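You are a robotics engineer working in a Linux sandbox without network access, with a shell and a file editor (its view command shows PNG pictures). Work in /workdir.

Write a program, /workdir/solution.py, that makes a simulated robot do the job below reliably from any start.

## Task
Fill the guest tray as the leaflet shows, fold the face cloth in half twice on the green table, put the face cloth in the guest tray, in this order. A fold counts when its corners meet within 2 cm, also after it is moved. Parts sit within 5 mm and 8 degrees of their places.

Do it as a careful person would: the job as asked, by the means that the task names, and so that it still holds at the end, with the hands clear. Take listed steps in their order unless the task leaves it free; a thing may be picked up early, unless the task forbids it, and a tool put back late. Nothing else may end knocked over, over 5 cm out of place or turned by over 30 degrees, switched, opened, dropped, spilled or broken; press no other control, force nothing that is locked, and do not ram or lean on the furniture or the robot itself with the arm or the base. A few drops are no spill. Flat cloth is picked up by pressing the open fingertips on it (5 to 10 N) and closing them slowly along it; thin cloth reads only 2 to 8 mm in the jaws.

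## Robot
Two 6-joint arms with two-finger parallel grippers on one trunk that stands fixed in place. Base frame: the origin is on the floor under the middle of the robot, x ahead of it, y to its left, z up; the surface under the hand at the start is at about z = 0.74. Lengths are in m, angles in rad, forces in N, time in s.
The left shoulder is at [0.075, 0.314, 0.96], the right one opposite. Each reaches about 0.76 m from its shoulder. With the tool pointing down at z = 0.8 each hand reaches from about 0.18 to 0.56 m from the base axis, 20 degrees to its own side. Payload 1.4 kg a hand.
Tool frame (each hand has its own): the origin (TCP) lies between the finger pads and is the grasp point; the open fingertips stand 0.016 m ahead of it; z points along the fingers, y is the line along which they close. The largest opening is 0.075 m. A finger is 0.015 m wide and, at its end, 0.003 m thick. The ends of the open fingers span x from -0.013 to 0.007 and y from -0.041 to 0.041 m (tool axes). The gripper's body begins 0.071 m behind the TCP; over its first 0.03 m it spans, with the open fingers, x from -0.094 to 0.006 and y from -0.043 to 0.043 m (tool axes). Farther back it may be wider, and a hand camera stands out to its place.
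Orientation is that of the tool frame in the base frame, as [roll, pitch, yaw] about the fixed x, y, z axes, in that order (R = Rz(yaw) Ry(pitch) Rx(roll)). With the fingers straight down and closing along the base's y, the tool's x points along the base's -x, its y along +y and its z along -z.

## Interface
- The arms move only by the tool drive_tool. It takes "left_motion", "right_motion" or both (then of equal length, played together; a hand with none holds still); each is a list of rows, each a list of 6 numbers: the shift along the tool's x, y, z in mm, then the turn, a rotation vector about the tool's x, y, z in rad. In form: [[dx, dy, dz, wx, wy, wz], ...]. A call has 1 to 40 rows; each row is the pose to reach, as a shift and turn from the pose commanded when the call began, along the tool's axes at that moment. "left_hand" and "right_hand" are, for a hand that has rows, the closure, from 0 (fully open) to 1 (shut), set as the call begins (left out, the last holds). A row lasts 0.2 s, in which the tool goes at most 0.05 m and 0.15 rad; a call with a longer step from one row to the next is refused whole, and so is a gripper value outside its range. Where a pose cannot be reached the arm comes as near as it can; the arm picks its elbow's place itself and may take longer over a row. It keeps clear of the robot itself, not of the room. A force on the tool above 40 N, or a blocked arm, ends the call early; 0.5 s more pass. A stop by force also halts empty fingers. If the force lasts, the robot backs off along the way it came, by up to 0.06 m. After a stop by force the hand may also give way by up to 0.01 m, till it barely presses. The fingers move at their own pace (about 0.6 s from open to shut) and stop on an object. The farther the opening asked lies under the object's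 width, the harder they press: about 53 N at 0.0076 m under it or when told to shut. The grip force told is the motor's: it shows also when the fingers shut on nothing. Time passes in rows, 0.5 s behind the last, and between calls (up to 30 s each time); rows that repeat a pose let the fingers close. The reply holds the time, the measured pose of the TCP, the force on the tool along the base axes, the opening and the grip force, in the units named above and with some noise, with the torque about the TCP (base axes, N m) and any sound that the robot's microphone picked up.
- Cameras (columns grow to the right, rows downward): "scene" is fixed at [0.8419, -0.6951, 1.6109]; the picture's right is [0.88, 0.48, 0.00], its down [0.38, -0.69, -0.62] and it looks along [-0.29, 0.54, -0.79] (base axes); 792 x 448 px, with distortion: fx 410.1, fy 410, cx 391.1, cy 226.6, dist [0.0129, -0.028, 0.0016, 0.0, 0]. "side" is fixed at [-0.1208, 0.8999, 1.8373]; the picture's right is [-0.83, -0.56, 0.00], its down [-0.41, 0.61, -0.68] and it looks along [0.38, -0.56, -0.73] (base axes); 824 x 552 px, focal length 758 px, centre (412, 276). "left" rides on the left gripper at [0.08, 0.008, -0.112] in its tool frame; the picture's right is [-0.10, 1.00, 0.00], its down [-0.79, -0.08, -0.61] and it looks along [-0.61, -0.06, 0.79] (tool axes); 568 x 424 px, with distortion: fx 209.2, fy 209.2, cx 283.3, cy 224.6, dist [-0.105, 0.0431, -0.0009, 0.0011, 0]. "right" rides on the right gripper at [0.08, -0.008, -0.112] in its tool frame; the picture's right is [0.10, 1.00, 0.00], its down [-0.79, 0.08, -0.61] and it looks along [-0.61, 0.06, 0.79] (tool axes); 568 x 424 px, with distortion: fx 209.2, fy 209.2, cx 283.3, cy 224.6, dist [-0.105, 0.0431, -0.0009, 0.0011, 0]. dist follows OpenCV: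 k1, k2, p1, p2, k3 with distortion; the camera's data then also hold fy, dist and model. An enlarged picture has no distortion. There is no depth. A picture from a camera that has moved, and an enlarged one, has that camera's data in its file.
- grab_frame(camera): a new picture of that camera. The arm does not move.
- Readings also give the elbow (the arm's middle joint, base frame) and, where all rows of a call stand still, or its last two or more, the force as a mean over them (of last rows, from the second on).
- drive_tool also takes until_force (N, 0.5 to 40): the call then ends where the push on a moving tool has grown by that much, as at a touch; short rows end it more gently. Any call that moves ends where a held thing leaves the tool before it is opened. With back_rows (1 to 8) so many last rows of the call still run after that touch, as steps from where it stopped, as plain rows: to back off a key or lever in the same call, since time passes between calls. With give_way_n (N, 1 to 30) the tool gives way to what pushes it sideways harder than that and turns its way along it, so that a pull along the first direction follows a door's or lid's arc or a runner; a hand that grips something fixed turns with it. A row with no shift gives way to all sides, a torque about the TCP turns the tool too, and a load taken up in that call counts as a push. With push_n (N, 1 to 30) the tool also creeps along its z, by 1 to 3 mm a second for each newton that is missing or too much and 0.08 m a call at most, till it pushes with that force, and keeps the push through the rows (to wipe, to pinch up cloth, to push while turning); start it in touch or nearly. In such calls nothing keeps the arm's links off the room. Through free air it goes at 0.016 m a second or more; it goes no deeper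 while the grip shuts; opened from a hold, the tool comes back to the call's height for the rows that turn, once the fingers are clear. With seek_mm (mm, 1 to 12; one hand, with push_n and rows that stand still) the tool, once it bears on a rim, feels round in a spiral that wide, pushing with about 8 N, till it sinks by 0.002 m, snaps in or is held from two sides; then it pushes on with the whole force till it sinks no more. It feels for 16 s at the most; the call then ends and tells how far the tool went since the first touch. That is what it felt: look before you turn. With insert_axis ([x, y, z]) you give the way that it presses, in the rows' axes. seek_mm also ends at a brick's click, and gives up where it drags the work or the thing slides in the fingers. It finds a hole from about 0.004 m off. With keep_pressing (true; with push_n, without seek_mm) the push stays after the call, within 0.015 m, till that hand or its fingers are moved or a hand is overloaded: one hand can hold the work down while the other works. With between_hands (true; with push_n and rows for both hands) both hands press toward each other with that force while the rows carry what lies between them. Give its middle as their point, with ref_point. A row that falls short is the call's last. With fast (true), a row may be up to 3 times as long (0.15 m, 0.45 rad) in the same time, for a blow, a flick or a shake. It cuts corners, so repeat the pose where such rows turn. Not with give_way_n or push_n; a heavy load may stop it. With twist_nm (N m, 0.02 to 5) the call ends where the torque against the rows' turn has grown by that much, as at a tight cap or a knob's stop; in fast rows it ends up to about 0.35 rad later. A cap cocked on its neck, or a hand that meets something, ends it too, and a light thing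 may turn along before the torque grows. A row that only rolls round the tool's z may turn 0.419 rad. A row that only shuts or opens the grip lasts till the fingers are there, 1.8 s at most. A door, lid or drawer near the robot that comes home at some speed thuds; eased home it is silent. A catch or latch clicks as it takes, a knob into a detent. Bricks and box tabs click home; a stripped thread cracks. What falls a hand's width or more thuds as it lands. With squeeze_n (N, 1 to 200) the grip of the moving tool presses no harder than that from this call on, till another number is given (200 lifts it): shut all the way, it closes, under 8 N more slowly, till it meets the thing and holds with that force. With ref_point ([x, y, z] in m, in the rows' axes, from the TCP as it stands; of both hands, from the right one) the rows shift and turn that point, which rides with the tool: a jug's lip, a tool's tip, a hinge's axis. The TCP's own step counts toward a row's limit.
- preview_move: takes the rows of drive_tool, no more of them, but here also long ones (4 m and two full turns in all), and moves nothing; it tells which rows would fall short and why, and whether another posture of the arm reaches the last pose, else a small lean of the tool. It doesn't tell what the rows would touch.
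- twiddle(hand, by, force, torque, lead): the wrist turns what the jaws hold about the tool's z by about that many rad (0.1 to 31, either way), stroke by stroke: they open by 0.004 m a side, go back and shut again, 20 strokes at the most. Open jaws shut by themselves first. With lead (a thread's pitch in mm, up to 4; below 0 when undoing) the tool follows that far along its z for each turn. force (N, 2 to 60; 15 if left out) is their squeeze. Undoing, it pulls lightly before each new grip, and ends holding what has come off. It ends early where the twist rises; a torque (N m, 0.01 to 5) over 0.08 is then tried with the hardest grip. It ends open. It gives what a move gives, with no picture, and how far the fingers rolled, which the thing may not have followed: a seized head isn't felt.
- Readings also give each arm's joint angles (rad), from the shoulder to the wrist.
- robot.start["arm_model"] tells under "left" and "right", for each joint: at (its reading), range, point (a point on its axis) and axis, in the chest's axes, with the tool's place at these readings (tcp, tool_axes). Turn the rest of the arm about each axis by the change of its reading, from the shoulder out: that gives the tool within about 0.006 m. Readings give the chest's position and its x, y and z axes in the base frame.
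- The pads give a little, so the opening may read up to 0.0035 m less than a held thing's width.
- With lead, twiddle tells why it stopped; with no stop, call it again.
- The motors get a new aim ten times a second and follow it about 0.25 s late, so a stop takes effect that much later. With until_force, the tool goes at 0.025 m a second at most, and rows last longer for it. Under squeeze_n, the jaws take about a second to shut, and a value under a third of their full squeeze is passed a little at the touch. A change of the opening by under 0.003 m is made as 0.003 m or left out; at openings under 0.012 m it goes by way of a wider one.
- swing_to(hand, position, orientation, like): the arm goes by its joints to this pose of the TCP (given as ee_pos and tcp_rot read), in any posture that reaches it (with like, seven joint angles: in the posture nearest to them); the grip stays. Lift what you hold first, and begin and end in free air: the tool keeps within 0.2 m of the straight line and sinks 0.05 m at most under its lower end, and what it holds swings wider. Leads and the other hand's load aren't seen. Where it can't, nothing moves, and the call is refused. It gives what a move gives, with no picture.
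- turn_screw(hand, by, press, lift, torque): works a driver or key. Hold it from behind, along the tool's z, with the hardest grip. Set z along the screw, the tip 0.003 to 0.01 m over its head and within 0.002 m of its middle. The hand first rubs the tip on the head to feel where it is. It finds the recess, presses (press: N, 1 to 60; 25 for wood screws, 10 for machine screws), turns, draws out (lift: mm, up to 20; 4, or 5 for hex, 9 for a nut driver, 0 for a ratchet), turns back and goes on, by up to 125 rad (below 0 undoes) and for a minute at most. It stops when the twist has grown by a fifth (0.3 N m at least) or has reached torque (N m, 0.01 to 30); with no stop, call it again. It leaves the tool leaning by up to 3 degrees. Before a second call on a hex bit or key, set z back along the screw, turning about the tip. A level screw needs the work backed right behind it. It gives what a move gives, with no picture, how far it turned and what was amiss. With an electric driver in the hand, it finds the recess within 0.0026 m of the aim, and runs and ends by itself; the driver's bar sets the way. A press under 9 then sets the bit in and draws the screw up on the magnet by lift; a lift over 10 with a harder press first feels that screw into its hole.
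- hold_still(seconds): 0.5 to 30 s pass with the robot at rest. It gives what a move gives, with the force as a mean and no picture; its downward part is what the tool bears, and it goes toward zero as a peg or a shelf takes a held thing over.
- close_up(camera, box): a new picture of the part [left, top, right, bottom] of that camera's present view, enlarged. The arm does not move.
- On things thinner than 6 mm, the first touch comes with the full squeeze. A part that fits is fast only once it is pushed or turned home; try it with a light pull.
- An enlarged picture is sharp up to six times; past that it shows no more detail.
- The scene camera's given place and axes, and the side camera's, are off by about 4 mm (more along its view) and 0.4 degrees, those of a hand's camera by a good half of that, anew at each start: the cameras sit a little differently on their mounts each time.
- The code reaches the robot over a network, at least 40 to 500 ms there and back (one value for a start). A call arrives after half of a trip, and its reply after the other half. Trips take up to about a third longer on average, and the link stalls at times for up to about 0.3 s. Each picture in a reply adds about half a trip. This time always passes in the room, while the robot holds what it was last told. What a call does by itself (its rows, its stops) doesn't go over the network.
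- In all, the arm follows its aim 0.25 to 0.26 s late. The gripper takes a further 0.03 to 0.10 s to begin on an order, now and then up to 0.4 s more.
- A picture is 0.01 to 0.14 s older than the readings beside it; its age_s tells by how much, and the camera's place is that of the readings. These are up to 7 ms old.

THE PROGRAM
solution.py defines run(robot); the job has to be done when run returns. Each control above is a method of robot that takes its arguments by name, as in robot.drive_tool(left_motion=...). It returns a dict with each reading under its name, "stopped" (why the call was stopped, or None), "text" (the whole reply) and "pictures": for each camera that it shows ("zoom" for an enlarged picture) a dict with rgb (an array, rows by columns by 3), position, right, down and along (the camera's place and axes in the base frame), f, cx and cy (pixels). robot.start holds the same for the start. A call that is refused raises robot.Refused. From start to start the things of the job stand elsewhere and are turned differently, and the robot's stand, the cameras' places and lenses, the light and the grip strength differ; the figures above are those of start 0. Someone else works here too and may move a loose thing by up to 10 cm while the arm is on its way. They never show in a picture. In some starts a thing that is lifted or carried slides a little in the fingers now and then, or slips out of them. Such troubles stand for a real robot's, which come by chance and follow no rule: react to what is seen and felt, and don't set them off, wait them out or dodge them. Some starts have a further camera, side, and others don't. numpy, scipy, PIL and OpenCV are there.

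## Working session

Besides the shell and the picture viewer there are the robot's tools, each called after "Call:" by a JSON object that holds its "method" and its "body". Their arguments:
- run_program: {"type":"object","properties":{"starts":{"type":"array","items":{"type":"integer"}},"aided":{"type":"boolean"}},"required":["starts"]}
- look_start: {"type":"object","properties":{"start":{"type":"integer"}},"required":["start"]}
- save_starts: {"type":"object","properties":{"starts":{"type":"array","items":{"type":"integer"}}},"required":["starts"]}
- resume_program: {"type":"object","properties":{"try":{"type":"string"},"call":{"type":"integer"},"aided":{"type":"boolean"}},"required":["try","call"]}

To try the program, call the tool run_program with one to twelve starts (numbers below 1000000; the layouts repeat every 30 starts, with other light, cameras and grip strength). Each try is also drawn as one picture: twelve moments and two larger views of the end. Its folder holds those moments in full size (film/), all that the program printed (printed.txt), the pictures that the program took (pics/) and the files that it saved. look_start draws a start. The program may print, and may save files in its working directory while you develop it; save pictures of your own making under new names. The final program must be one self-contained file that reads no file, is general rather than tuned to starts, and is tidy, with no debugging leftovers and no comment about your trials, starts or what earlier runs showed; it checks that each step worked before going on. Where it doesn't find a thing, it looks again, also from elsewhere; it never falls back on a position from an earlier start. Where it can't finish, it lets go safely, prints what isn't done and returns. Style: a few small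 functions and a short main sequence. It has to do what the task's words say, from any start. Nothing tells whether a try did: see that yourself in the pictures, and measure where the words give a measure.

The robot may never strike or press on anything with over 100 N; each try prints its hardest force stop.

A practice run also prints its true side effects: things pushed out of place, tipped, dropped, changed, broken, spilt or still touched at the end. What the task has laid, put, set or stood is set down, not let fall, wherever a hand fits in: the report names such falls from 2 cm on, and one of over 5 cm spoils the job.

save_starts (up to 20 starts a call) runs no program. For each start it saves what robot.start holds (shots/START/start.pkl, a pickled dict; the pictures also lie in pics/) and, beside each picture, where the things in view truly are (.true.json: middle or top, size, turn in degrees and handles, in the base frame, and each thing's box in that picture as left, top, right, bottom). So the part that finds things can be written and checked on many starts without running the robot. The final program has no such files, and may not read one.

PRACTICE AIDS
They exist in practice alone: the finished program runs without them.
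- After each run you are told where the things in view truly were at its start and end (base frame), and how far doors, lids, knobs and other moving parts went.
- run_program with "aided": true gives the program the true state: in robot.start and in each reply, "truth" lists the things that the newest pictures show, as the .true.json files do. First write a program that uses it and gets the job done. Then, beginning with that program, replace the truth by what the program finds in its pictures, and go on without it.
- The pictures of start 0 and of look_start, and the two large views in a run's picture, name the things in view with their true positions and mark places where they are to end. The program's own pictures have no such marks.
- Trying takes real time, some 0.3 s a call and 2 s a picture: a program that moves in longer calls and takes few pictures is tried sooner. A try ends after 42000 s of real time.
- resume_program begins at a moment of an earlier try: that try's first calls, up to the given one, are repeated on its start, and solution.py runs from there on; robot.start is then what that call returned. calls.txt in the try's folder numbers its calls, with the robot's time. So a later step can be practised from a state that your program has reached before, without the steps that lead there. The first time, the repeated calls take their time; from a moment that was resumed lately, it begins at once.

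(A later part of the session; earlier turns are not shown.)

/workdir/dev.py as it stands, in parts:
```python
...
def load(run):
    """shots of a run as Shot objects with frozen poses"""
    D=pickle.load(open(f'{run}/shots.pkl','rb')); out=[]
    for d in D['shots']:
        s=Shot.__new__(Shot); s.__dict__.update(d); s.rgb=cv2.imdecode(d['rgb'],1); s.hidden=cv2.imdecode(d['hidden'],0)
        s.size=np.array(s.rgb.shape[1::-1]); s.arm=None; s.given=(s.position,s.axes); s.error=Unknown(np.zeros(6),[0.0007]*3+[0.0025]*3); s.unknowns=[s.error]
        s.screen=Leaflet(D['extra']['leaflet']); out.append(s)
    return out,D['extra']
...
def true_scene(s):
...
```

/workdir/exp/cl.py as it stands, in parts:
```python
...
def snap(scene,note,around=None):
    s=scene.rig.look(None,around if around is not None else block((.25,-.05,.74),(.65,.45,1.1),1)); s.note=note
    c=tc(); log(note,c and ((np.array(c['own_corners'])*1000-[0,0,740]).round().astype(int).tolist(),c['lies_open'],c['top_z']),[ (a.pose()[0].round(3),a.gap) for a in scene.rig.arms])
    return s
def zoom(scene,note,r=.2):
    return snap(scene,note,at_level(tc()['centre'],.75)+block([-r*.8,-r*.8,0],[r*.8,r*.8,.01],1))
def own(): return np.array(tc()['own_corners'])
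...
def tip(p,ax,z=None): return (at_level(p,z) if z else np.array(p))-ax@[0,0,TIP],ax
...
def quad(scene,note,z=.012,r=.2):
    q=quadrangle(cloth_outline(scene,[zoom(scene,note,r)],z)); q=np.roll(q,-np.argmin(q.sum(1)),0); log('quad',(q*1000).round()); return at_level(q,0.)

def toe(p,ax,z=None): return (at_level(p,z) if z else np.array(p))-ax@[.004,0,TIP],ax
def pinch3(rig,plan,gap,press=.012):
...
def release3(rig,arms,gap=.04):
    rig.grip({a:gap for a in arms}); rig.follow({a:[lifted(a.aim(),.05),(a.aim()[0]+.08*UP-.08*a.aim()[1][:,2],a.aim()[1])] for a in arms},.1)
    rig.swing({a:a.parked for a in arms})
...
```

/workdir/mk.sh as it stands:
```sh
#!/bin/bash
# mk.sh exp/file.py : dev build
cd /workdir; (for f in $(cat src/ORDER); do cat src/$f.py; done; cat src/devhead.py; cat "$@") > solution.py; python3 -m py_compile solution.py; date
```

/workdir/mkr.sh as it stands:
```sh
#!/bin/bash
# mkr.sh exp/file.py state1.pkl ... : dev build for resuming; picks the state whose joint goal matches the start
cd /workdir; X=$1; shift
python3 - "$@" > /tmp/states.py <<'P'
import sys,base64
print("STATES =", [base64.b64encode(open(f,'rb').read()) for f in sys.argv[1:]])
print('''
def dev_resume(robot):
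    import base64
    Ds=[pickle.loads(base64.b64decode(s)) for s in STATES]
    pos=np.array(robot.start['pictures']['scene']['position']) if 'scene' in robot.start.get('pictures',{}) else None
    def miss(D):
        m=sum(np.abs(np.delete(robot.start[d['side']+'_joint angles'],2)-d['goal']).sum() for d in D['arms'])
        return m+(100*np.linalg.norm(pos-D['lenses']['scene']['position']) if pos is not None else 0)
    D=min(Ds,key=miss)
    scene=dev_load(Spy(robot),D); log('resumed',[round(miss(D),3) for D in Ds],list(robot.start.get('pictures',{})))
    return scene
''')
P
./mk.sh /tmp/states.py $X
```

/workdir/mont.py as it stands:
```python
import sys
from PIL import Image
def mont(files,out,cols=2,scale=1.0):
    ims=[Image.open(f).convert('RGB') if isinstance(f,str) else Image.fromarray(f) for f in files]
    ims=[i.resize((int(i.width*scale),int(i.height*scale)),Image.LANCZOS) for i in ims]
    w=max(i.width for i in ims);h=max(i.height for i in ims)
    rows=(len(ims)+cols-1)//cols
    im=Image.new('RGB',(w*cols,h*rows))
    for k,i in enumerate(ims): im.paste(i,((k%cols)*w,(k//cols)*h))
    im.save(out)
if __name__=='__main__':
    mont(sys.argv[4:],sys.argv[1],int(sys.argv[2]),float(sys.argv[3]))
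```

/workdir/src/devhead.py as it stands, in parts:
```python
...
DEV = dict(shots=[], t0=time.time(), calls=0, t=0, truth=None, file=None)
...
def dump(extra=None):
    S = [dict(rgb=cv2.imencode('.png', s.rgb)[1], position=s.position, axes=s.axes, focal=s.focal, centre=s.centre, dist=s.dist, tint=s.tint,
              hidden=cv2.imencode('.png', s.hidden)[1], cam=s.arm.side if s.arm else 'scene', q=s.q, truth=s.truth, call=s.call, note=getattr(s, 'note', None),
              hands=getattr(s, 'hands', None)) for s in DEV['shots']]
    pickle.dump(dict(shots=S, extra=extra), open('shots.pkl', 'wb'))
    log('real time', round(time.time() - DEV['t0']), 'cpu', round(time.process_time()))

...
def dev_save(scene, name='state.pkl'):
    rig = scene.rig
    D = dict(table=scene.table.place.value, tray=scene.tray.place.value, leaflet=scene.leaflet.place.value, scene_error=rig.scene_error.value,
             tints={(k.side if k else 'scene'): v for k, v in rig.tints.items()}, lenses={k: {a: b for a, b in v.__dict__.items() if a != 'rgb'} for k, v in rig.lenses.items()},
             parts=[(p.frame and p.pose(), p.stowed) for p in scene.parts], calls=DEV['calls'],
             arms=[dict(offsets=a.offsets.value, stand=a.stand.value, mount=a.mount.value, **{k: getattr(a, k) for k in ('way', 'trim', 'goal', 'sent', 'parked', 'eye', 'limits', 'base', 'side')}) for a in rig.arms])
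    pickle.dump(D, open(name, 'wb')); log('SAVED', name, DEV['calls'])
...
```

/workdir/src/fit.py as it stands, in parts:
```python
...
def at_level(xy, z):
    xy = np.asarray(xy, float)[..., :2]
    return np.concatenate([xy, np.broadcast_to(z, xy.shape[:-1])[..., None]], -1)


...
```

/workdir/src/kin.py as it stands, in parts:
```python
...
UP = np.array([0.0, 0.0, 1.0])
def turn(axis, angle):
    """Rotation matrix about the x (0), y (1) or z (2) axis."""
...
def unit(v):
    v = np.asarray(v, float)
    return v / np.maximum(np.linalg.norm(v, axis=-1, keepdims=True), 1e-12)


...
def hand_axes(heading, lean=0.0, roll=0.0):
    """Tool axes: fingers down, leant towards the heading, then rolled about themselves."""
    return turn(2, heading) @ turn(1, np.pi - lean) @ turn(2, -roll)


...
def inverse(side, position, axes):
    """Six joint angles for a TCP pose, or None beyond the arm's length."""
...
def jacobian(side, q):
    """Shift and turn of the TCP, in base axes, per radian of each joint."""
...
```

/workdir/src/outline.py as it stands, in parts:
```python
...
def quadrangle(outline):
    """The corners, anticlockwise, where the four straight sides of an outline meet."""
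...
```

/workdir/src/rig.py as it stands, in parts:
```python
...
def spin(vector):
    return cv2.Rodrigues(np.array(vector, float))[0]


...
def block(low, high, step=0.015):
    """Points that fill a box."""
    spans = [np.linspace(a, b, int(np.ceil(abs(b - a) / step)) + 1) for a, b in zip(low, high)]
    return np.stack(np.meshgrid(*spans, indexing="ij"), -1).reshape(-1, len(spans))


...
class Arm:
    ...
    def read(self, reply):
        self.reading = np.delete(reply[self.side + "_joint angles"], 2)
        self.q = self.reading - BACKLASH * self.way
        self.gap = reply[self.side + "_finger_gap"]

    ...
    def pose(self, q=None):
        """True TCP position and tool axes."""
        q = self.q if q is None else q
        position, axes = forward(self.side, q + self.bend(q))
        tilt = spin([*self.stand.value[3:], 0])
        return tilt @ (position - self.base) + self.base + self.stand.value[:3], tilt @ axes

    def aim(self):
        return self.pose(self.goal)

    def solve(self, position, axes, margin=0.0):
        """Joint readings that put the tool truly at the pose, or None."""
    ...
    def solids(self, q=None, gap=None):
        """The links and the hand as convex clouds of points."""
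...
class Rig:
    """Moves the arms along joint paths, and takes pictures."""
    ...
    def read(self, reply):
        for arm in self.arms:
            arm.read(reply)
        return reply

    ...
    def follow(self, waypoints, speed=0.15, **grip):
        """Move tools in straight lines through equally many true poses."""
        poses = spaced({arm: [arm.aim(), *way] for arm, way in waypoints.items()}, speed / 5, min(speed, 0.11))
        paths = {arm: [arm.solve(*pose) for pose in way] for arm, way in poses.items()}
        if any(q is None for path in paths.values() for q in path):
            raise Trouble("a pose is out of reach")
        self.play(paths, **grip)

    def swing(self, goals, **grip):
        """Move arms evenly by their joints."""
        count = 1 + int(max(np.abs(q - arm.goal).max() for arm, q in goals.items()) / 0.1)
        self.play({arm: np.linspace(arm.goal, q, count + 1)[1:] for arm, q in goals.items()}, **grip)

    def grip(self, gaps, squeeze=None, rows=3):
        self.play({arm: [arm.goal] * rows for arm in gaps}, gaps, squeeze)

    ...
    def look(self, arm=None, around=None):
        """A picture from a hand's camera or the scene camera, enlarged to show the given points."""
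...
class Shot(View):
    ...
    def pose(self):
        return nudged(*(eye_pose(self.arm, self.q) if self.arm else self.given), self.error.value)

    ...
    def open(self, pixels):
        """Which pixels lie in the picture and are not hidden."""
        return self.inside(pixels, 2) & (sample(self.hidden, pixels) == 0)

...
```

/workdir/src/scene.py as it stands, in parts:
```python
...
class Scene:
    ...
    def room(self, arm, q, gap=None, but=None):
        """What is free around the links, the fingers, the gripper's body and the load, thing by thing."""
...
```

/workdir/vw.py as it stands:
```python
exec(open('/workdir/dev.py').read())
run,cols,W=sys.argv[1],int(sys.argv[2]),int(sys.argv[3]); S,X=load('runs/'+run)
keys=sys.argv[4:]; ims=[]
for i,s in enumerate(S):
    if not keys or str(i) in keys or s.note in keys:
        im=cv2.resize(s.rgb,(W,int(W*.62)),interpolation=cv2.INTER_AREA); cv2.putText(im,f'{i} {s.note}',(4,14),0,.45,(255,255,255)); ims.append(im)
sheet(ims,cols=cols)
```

```bash
cd /workdir; cat runs/021_start0/log.txt | grep -v 'miss\|nudge' | cut -c1-170 | tail -n +2; python3 vw.py 021_start0 4 400 pressed shut flat over fold1 fold2
```

```text
[c294 t0 p0] start [[[315, 18, 13], [339, 295, 19], [339, 301, 6], [317, 14, 3]], 0.5, 0.759] [[[0.259, 0.357, 1.06], 0.0397], [[0.255, -0.364, 1.067], 0.0403]]
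[c295 t0 p1] x [[[315, 18, 13], [339, 295, 19], [339, 301, 6], [317, 14, 3]], 0.5, 0.759] [[[0.259, 0.357, 1.06], 0.0397], [[0.255, -0.364, 1.067], 0.0403]]
[c295 t0 p1] quad [[311.0, 6.0], [461.0, -11.0], [480.0, 291.0], [330.0, 304.0]]
[c297 t550 p1] [0.3942, 0.147, 0.7464] [0.9, -0.1, 5.2]
[c302 t561 p2] fold1 [[[302, 155, 12], [565, 221, 19], [570, 225, 6], [299, 153, 3]], 0.5, 0.765] [[[0.253, 0.356, 1.058], 0.0747], [[0.255, -0.364, 1.067], 0.0403]]
[c302 t561 p2] quad [[331.0, 3.0], [618.0, 73.0], [570.0, 223.0], [296.0, 154.0]]
[c302 t561 p2] SAVED strip.pkl 302
[c307 t573 p2] pressed [0.3111, 0.1442] [0.3281, 0.1315, 0.7469] [-1.7, 2.1, 9.2]
[c307 t573 p2] pressed [0.3353, 0.0189] [0.3355, 0.022, 0.7427] [-1.0, -6.3, 12.9]
[c310 t577 p4] shut 0.005 [0.3307, 0.1311, 0.7476]
[c311 t577 p5] shut 0.004 [0.3386, 0.0258, 0.7437]
[c313 t577 p7] x [[[327, 144, 18], [566, 220, 20], [570, 224, 6], [322, 147, 12]], 0.46, 0.77] [[[0.324, 0.14, 0.759], 0.005], [[0.337, 0.015, 0.756], 0.004]]
[c315 t584 p8] over [[[297, 148, 327], [330, 184, 73], [286, 158, 30], [291, 152, 322]], 0.09, 1.072] [[[0.296, 0.143, 1.07], 0.0047], [[0.319, 0.014, 1.068], 0.004]]
[c317 t587 p9] over [[[455, 184, 163], [419, 214, 3], [301, 148, 3], [449, 188, 158]], 0.28, 0.908] [[[0.453, 0.18, 0.905], 0.0047], [[0.474, 0.052, 0.902], 0.004]]
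[c319 t589 p10] over [[[357, 161, 95], [419, 214, 3], [301, 148, 3], [352, 165, 90]], 0.27, 0.839] [[[0.354, 0.157, 0.836], 0.0047], [[0.378, 0.028, 0.834], 0.004]]
[c319 t589 p10] shift [0.0595, 0.027, -0.0]
[c321 t592 p11] over [[[370, 177, 36], [420, 214, 3], [302, 150, 3], [365, 180, 32]], 0.26, 0.781] [[[0.368, 0.173, 0.778], 0.0047], [[0.393, 0.045, 0.778], 0.004]]
[c325 t600 p12] fold2 [[[344, 163, 15], [422, 215, 3], [304, 153, 3], [323, 173, 3]], 0.28, 0.786] [[[0.259, 0.36, 1.06], 0.0397], [[0.257, -0.363, 1.065], 0.04]]
[c325 t600 p12] quad [[344.0, 26.0], [484.0, 53.0], [474.0, 228.0], [304.0, 165.0]]
[c325 t600 p12] SAVED state.pkl 325
[c325 t600 p12] real time 146 cpu 2
```

View /workdir/v/s.png

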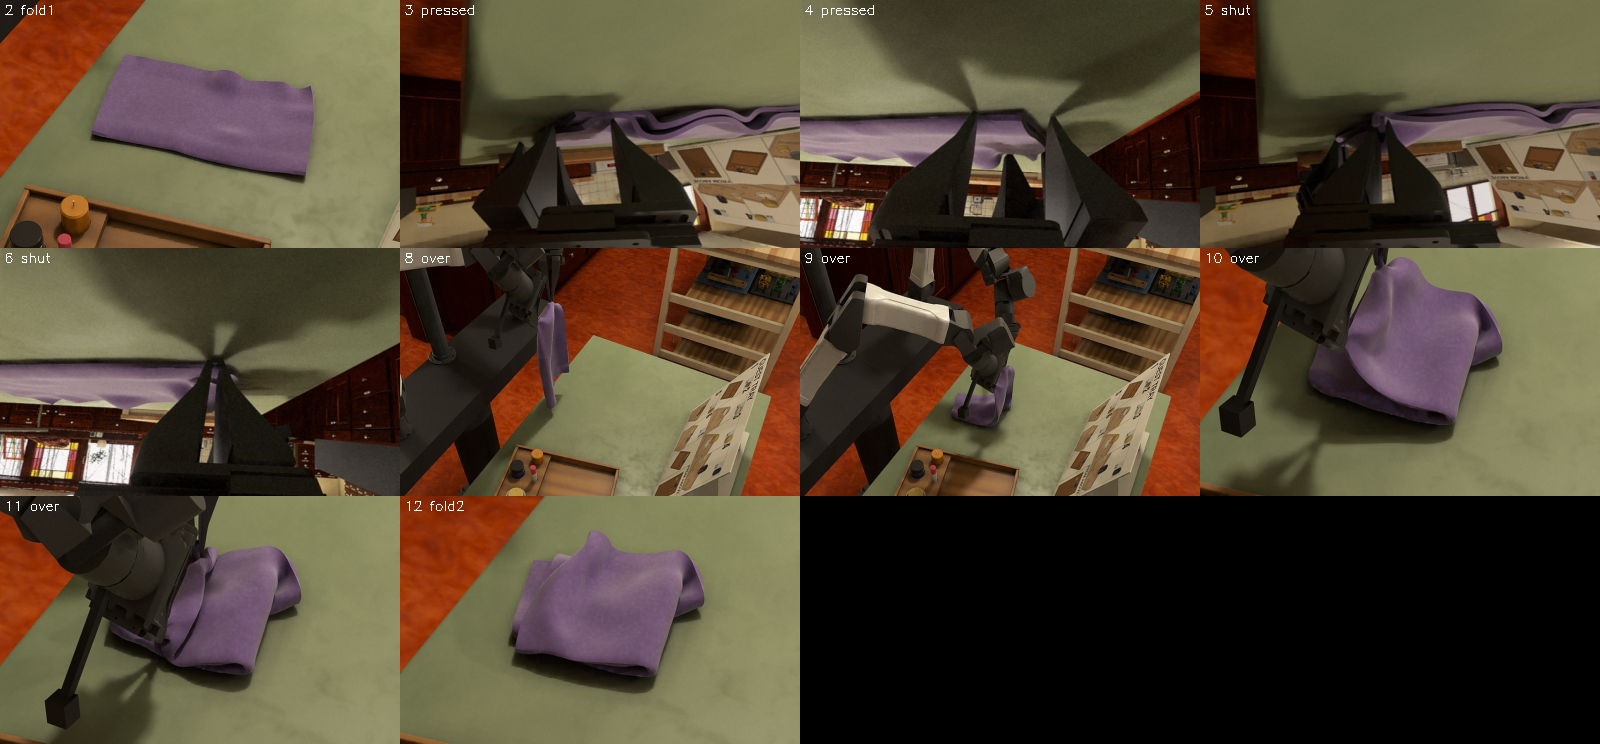

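```bash
cd /workdir
cat >> exp/cl.py <<'E'
REC=[]
_play=Rig.play
def play(self,paths,*a,**k):
    _play(self,paths,*a,**k)
    for arm in paths:
        o=DEV['last']; REC.append((arm.side,inverse(arm.side,*arm.sent),arm.reading,np.r_[o[arm.side+'_wrist_force'],o[arm.side+'_torque']]))
    pickle.dump(REC,open('rec.pkl','wb'))
Rig.play=play
E
cat > exp/c9.py <<'E'
def main(scene,rig,L,R):
    snap(scene,'start'); q=quad(scene,'x')
    O=own(); K=(O[1]+O[2])/2; K0=(O[0]+O[3])/2; u=unit(q[1]-q[0]); v=np.cross(UP,u)
    gap=.04; bite=.03; h=np.arctan2(u[1],u[0]); d=unit(-u-v)
    plan={L:(K+(bite-gap/2)*d,hand_axes(h-.78,.7)),R:(q[1]-.016*u+.01*v,hand_axes(h+.4,.7))}
    goal={L:K0+.045*u-.02*v,R:q[0]+.04*u+.018*v}
    pinch3(rig,plan,gap,.01); zoom(scene,'x')
    arc=lambda a,t:at_level(plan[a][0]+(goal[a]-plan[a][0])*(1-np.cos(t))/2,.752+.012*t/np.pi+.125*np.sin(t))
    T=np.linspace(.2,np.pi,11); P=lambda a,t:toe(arc(a,t),plan[a][1])
    rig.follow({a:[P(a,t) for t in T[:5]] for a in plan},.08); zoom(scene,'over',.15)
    rig.follow({a:[P(a,t) for t in T[5:9]] for a in plan},.08); zoom(scene,'over',.12)
    rig.follow({a:[P(a,t) for t in T[9:]] for a in plan},.08); zoom(scene,'over',.12); rig.look(L,L.pose()[0]+block([-.07]*3,[.07]*3,1)).note='over'
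    release3(rig,plan,.04); quad(scene,'fold2',.02,.12)
    dev_save(scene)
E
./mkr.sh "exp/cl.py exp/c9.py" runs/021_start0/strip.pkl; ls runs | tail -2
```

```text
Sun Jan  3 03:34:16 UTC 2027
020_start0
021_start0
```

Call:
{"method": "resume_program", "body": {"try": "021_start0", "call": 302, "aided": true}}

```text
start 0: the program ran to its end; ended at 597 s after 25 calls; force stops 0; side effects: none; picture: runs/022_start0/film.png
truly, at the start (base frame, m): guest tray middle [0.494, -0.181, 0.753], turned 104.0 degrees; round soap dish middle [0.315, 0.438, 0.751], turned 122.0 degrees; round honey soap middle [0.547, 0.342, 0.754], turned -68.0 degrees; hand salve pot middle [0.645, 0.225, 0.761], turned -125.0 degrees; votive candle middle [0.38, 0.326, 0.765], turned -129.0 degrees; lip balm tube middle [0.373, 0.241, 0.773], turned -109.0 degrees; face cloth middle [0.483, 0.064, 0.763], its own corners [[0.505, 0.058, 0.743], [0.509, -0.043, 0.747], [0.458, 0.081, 0.798], [0.541, 0.178, 0.743]], 24% lying open; green table top [0.61, 0.05, 0.74], turned -90.0 degrees; guest tray top [0.545, -0.169, 0.746], turned 104.0 degrees
truly, at the end (base frame, m): guest tray middle [0.494, -0.181, 0.753], turned 104.0 degrees; round soap dish middle [0.412, -0.264, 0.757], turned -18.0 degrees; round honey soap middle [0.413, -0.264, 0.766], turned -157.0 degrees; hand salve pot middle [0.368, -0.19, 0.767], turned -153.0 degrees; votive candle middle [0.397, -0.129, 0.771], turned 158.0 degrees; lip balm tube middle [0.425, -0.19, 0.779], turned 177.0 degrees; face cloth middle [0.379, 0.1, 0.755], its own corners [[0.308, 0.15, 0.751], [0.353, 0.159, 0.787], [0.353, 0.161, 0.775], [0.305, 0.148, 0.743]], 22% lying open; green table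 top [0.61, 0.05, 0.74], turned -90.0 degrees; guest tray top [0.545, -0.169, 0.746], turned 104.0 degrees
```

```bash
cd /workdir; R=$(ls runs | tail -1); cat runs/$R/log.txt | grep -v 'miss\|nudge' | cut -c1-170 | tail -n +4; python3 vw.py $R 3 500 pressed shut flat over fold1 fold2
```

```text
[c304 t0 p1] quad [[331.0, 3.0], [618.0, 73.0], [569.0, 223.0], [296.0, 154.0]]
[c310 t575 p1] pressed [0.5623, 0.2145] [0.573, 0.2079, 0.7496] [-1.6, 1.1, 5.3]
[c310 t575 p1] pressed [0.6001, 0.0793] [0.6093, 0.0839, 0.7501] [-0.6, -0.8, 3.7]
[c313 t579 p3] shut 0.004 [0.5748, 0.2027, 0.7494]
[c314 t579 p4] shut 0.0031 [0.6123, 0.0915, 0.7509]
[c316 t579 p6] x [[[313, 150, 12], [576, 202, 27], [576, 203, 9], [310, 148, 3]], 0.49, 0.767] [[[0.566, 0.209, 0.761], 0.004], [[0.603, 0.085, 0.762], 0.0031]]
[c318 t584 p7] over [[[313, 150, 12], [480, 180, 162], [480, 181, 145], [310, 148, 3]], 0.33, 0.902] [[[0.47, 0.184, 0.899], 0.004], [[0.497, 0.061, 0.898], 0.0031]]
[c320 t587 p8] over [[[313, 150, 12], [368, 148, 108], [368, 148, 91], [310, 148, 3]], 0.22, 0.848] [[[0.356, 0.152, 0.843], 0.004], [[0.377, 0.03, 0.844], 0.0031]]
[c322 t589 p9] over [[[312, 150, 10], [352, 142, 44], [352, 143, 27], [310, 148, 3]], 0.22, 0.784] [[[0.34, 0.147, 0.779], 0.004], [[0.361, 0.026, 0.781], 0.0031]]
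[c327 t596 p11] fold2 [[[308, 150, 11], [353, 159, 47], [353, 161, 35], [305, 148, 3]], 0.22, 0.789] [[[0.261, 0.36, 1.061], 0.04], [[0.257, -0.364, 1.066], 0.04]]
[c327 t596 p11] quad [[350.0, -5.0], [466.0, 28.0], [423.0, 187.0], [299.0, 169.0]]
[c327 t596 p11] SAVED state.pkl 327
[c327 t596 p11] real time 164 cpu 2
```

View /workdir/v/s.png

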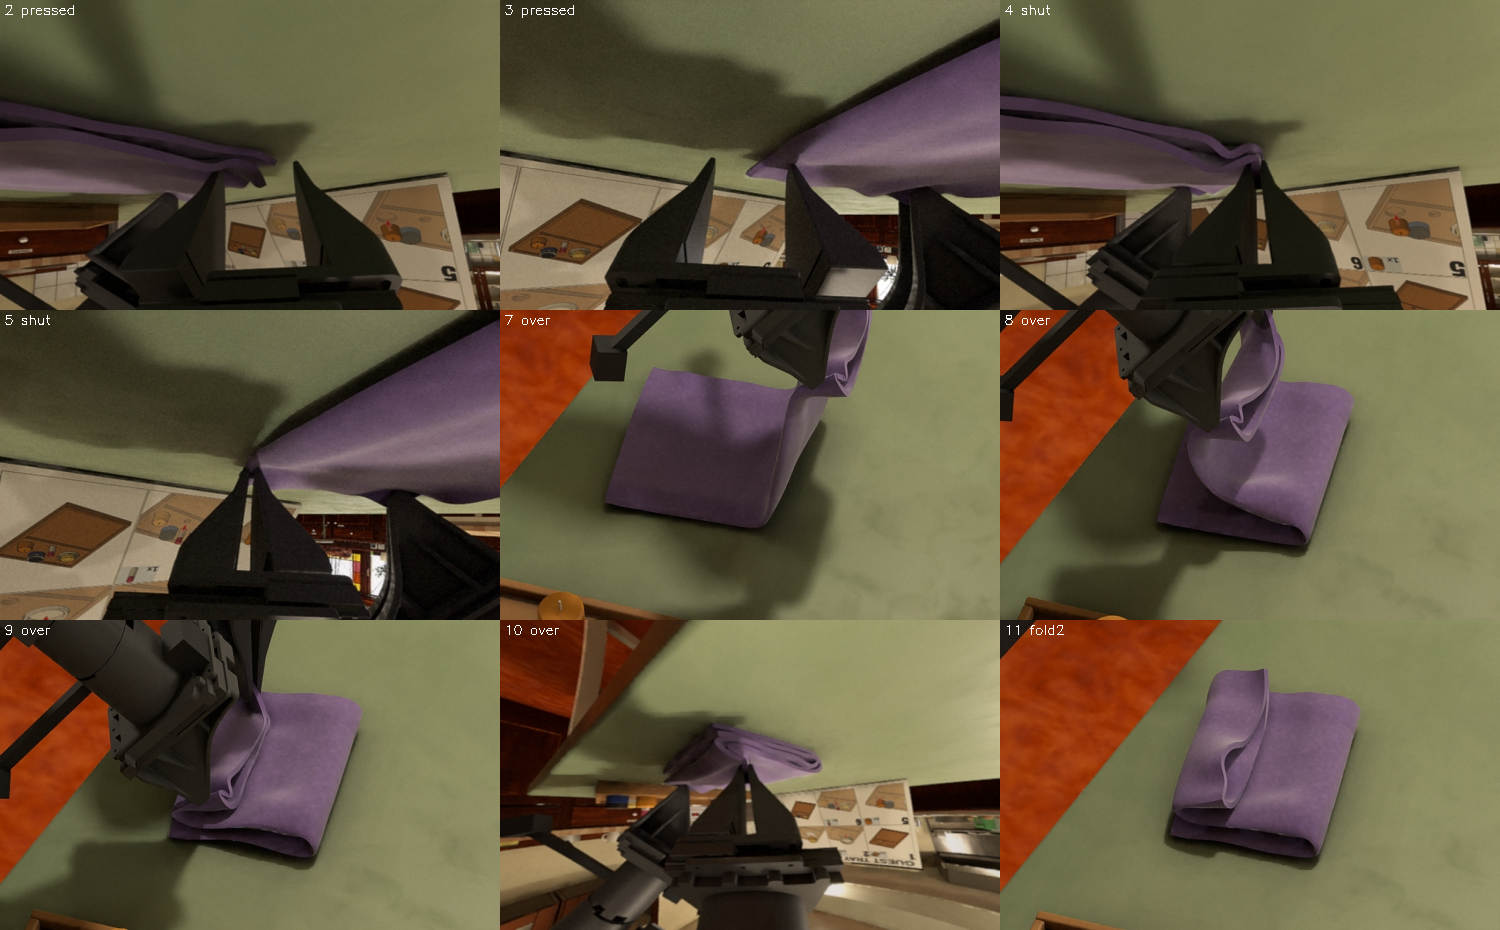

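```bash
cd /workdir
python3 - <<'E'
exec(open('dev.py').read()); exec(open('exp/cl.py').read())
REC=pickle.load(open('runs/022_start0/rec.pkl','rb'))
D=np.array([c-q for s,c,q,w in REC]); T=np.array([-jacobian(s,q).T@w for s,c,q,w in REC])
print('kp',(D*T).sum(0)/(D*D).sum(0),[round(np.corrcoef(D[:,i],T[:,i])[0,1],2) for i in range(6)], [np.polyfit(D[:,i],T[:,i],1).round(2) for i in range(6)])
sc=true_scene(0); rig=sc.rig; L,R=rig.arms; sc.heap=None
for p in sc.parts: p.frame=None
R.bulk=cKDTree(np.concatenate(R.solids(R.parked)))
for name,p,z in (('left',(.405,.29),.743),('mid',(.395,.15),.88),('right',(.386,.02),.775),('right+',(.386,.1),.775)):
  for h in (0,-90,90):
    ok=[]
    for t in np.arange(-1.5,1.51,.1):
        P=tip(p,turn(0,t)@hand_axes(np.radians(h)),z); q=L.solve(*P,.03)
        if q is not None and sc.room(L,q,.0)[:,[0,2]].min()>-.004: ok.append(round(t,1))
    print(name,h,ok and (min(ok),max(ok)))
E
```

```text
kp [25.2046 32.6924 25.6641  1.9281 -0.2209  3.6966] [np.float64(0.57), np.float64(0.79), np.float64(0.51), np.float64(0.09), np.float64(-0.11), np.float64(0.77)] [array([25.02,  0.  ]), array([29.58,  0.24]), array([23.13,  0.22]), array([2.04, 0.1 ]), array([-0.81,  0.02]), array([ 4.37, -0.02])]
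left 0 (np.float64(-1.0), np.float64(1.0))
left -90 (np.float64(-0.8), np.float64(0.7))
left 90 (np.float64(-0.7), np.float64(0.7))
mid 0 (np.float64(-1.4), np.float64(0.4))
mid -90 (np.float64(-1.4), np.float64(0.5))
mid 90 (np.float64(-1.4), np.float64(0.2))
right 0 (np.float64(-1.4), np.float64(0.3))
right -90 (np.float64(-1.1), np.float64(0.3))
right 90 []
right+ 0 (np.float64(-1.4), np.float64(0.6))
right+ -90 (np.float64(-1.1), np.float64(0.6))
right+ 90 (np.float64(-0.9), np.float64(-0.1))
```

```bash
cd /workdir && cat > exp/c10.py <<'E'
def main(scene,rig,L,R):
    snap(scene,'start'); q=quad(scene,'x'); O=own()
    u=unit(q[3]-q[0]+q[2]-q[1]); v=np.cross(u,UP); w=.068; gap=.04; bite=.03
    A=(O[0]+O[3])/2+w*v; B=(O[1]+O[2])/2+w*v
    base=hand_axes(np.arctan2(v[1],v[0])); ax=lambda t:spin(v*(.2-1.6*min(1,t/2.3)))@base
    p=A+(bite-gap/2)*u; g=B-.03*u
    pinch3(rig,{L:(p,ax(0))},gap,.012); zoom(scene,'x')
    arc=lambda t:at_level(p+(g-p)*(1-np.cos(t))/2,.752+.033*t/np.pi+.115*np.sin(t))
    T=np.linspace(.2,np.pi,11); P=lambda t:tip(arc(t),ax(t))
    rig.follow({L:[P(t) for t in T[:5]]},.1); zoom(scene,'over',.17)
    rig.follow({L:[P(t) for t in T[5:9]]},.1); zoom(scene,'over',.17)
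    rig.follow({L:[P(t) for t in T[9:]]},.08); zoom(scene,'over',.14); rig.look(L).note='over'
    rig.grip({L:.02}); rig.look(L).note='over'; a=L.aim(); rig.follow({L:[(a[0]+.06*u,a[1]),(a[0]+.06*u+.08*UP,a[1])]},.06)
    rig.swing({L:L.parked}); quad(scene,'fold2',.02,.12)
    dev_save(scene)
E
./mkr.sh "exp/cl.py exp/c10.py" runs/019_start0/fold1.pkl
```

```text
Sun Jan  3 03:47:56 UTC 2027
```

Call:
{"method": "resume_program", "body": {"try": "019_start0", "call": 293, "aided": true}}

```text
start 0: the program ran to its end; ended at 544 s after 2 calls; force stops 0; side effects: none; picture: runs/023_start0/film.png
truly, at the start (base frame, m): guest tray middle [0.494, -0.181, 0.753], turned 104.0 degrees; round soap dish middle [0.315, 0.438, 0.751], turned 122.0 degrees; round honey soap middle [0.547, 0.342, 0.754], turned -68.0 degrees; hand salve pot middle [0.645, 0.225, 0.761], turned -125.0 degrees; votive candle middle [0.38, 0.326, 0.765], turned -129.0 degrees; lip balm tube middle [0.373, 0.241, 0.773], turned -109.0 degrees; face cloth middle [0.483, 0.064, 0.763], its own corners [[0.505, 0.058, 0.743], [0.509, -0.043, 0.747], [0.458, 0.081, 0.798], [0.541, 0.178, 0.743]], 24% lying open; green table top [0.61, 0.05, 0.74], turned -90.0 degrees; guest tray top [0.545, -0.169, 0.746], turned 104.0 degrees
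truly, at the end (base frame, m): guest tray middle [0.494, -0.181, 0.753], turned 104.0 degrees; round soap dish middle [0.412, -0.264, 0.757], turned -18.0 degrees; round honey soap middle [0.413, -0.264, 0.766], turned -157.0 degrees; hand salve pot middle [0.368, -0.19, 0.767], turned -153.0 degrees; votive candle middle [0.397, -0.129, 0.771], turned 158.0 degrees; lip balm tube middle [0.425, -0.19, 0.779], turned 177.0 degrees; face cloth middle [0.394, 0.152, 0.746], its own corners [[0.315, 0.018, 0.753], [0.339, 0.295, 0.759], [0.339, 0.301, 0.746], [0.317, 0.014, 0.743]], 50% lying open; green table top [0.61, 0.05, 0.74], turned -90.0 degrees; guest tray top [0.545, -0.169, 0.746], turned 104.0 degrees
    count = 1 + int(max(np.abs(q - arm.goal).max() for arm, q in goals.items()) / 0.1)
                               ~~^~~~~~~~~~
TypeError: unsupported operand type(s) for -: 'NoneType' and 'float'
```

```bash
cd /workdir; R=$(ls runs | tail -1); cat runs/$R/log.txt | grep -v 'miss\|nudge' | cut -c1-150 | tail -n +4; python3 vw.py $R 4 400 pressed shut flat over fold1 fold2
```

```text
[c295 t0 p1] quad [[311.0, 6.0], [461.0, -11.0], [480.0, 291.0], [330.0, 304.0]]
[c295 t0 p1] Traceback (most recent call last):
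  File "solution.py", line 1571, in guarded
    try: f(scene,scene.rig,*scene.rig.arms)
         ~^^^^^^^^^^^^^^^^^^^^^^^^^^^^^^^^^
  File "solution.py", line 1648, in main
    pinch3(rig,{L:(p,ax(0))},gap,.012); zoom(scene,'x')
    ~~~~~~^^^^^^^^^^^^^^^^^^^^^^^^^^^^
  File "solution.py", line 1623, in pinch3
    rig.swing({a:a.solve(*toe(p-.08*ax[:,2],ax,.86)) for a,(p,ax) in plan.items()},gaps={a:gap for a in plan})
    ~~~~~~~~~^^^^^^^^^^^^^^^^^^^^^^^^^^^^^^^^^^^^^^^^^^^^^^^^^^^^^^^^^^^^^^^^^^^^^^^^^^^^^^^^^^^^^^^^^^^^^^^^^
  File "solution.py", line 352, in swing
    count = 1 + int(max(np.abs(q - arm.goal).max() for arm, q in goals.items()) / 0.1)
                    ~~~^^^^^^^^^^^^^^^^^^^^^^^^^^^^^^^^^^^^^^^^^^^^^^^^^^^^^^^^
  File "solution.py", line 352, in <genexpr>
    count = 1 + int(max(np.abs(q - arm.goal).max() for arm, q in goals.items()) / 0.1)
                               ~~^~~~~~~~~~
TypeError: unsupported operand type(s) for -: 'NoneType' and 'float'

[c295 t0 p1] real time 2 cpu 1Traceback (most recent call last):
  File "/workdir/vw.py", line 7, in <module>
    sheet(ims,cols=cols)
    ~~~~~^^^^^^^^^^^^^^^
  File "<string>", line 54, in sheet
IndexError: list index out of range
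```

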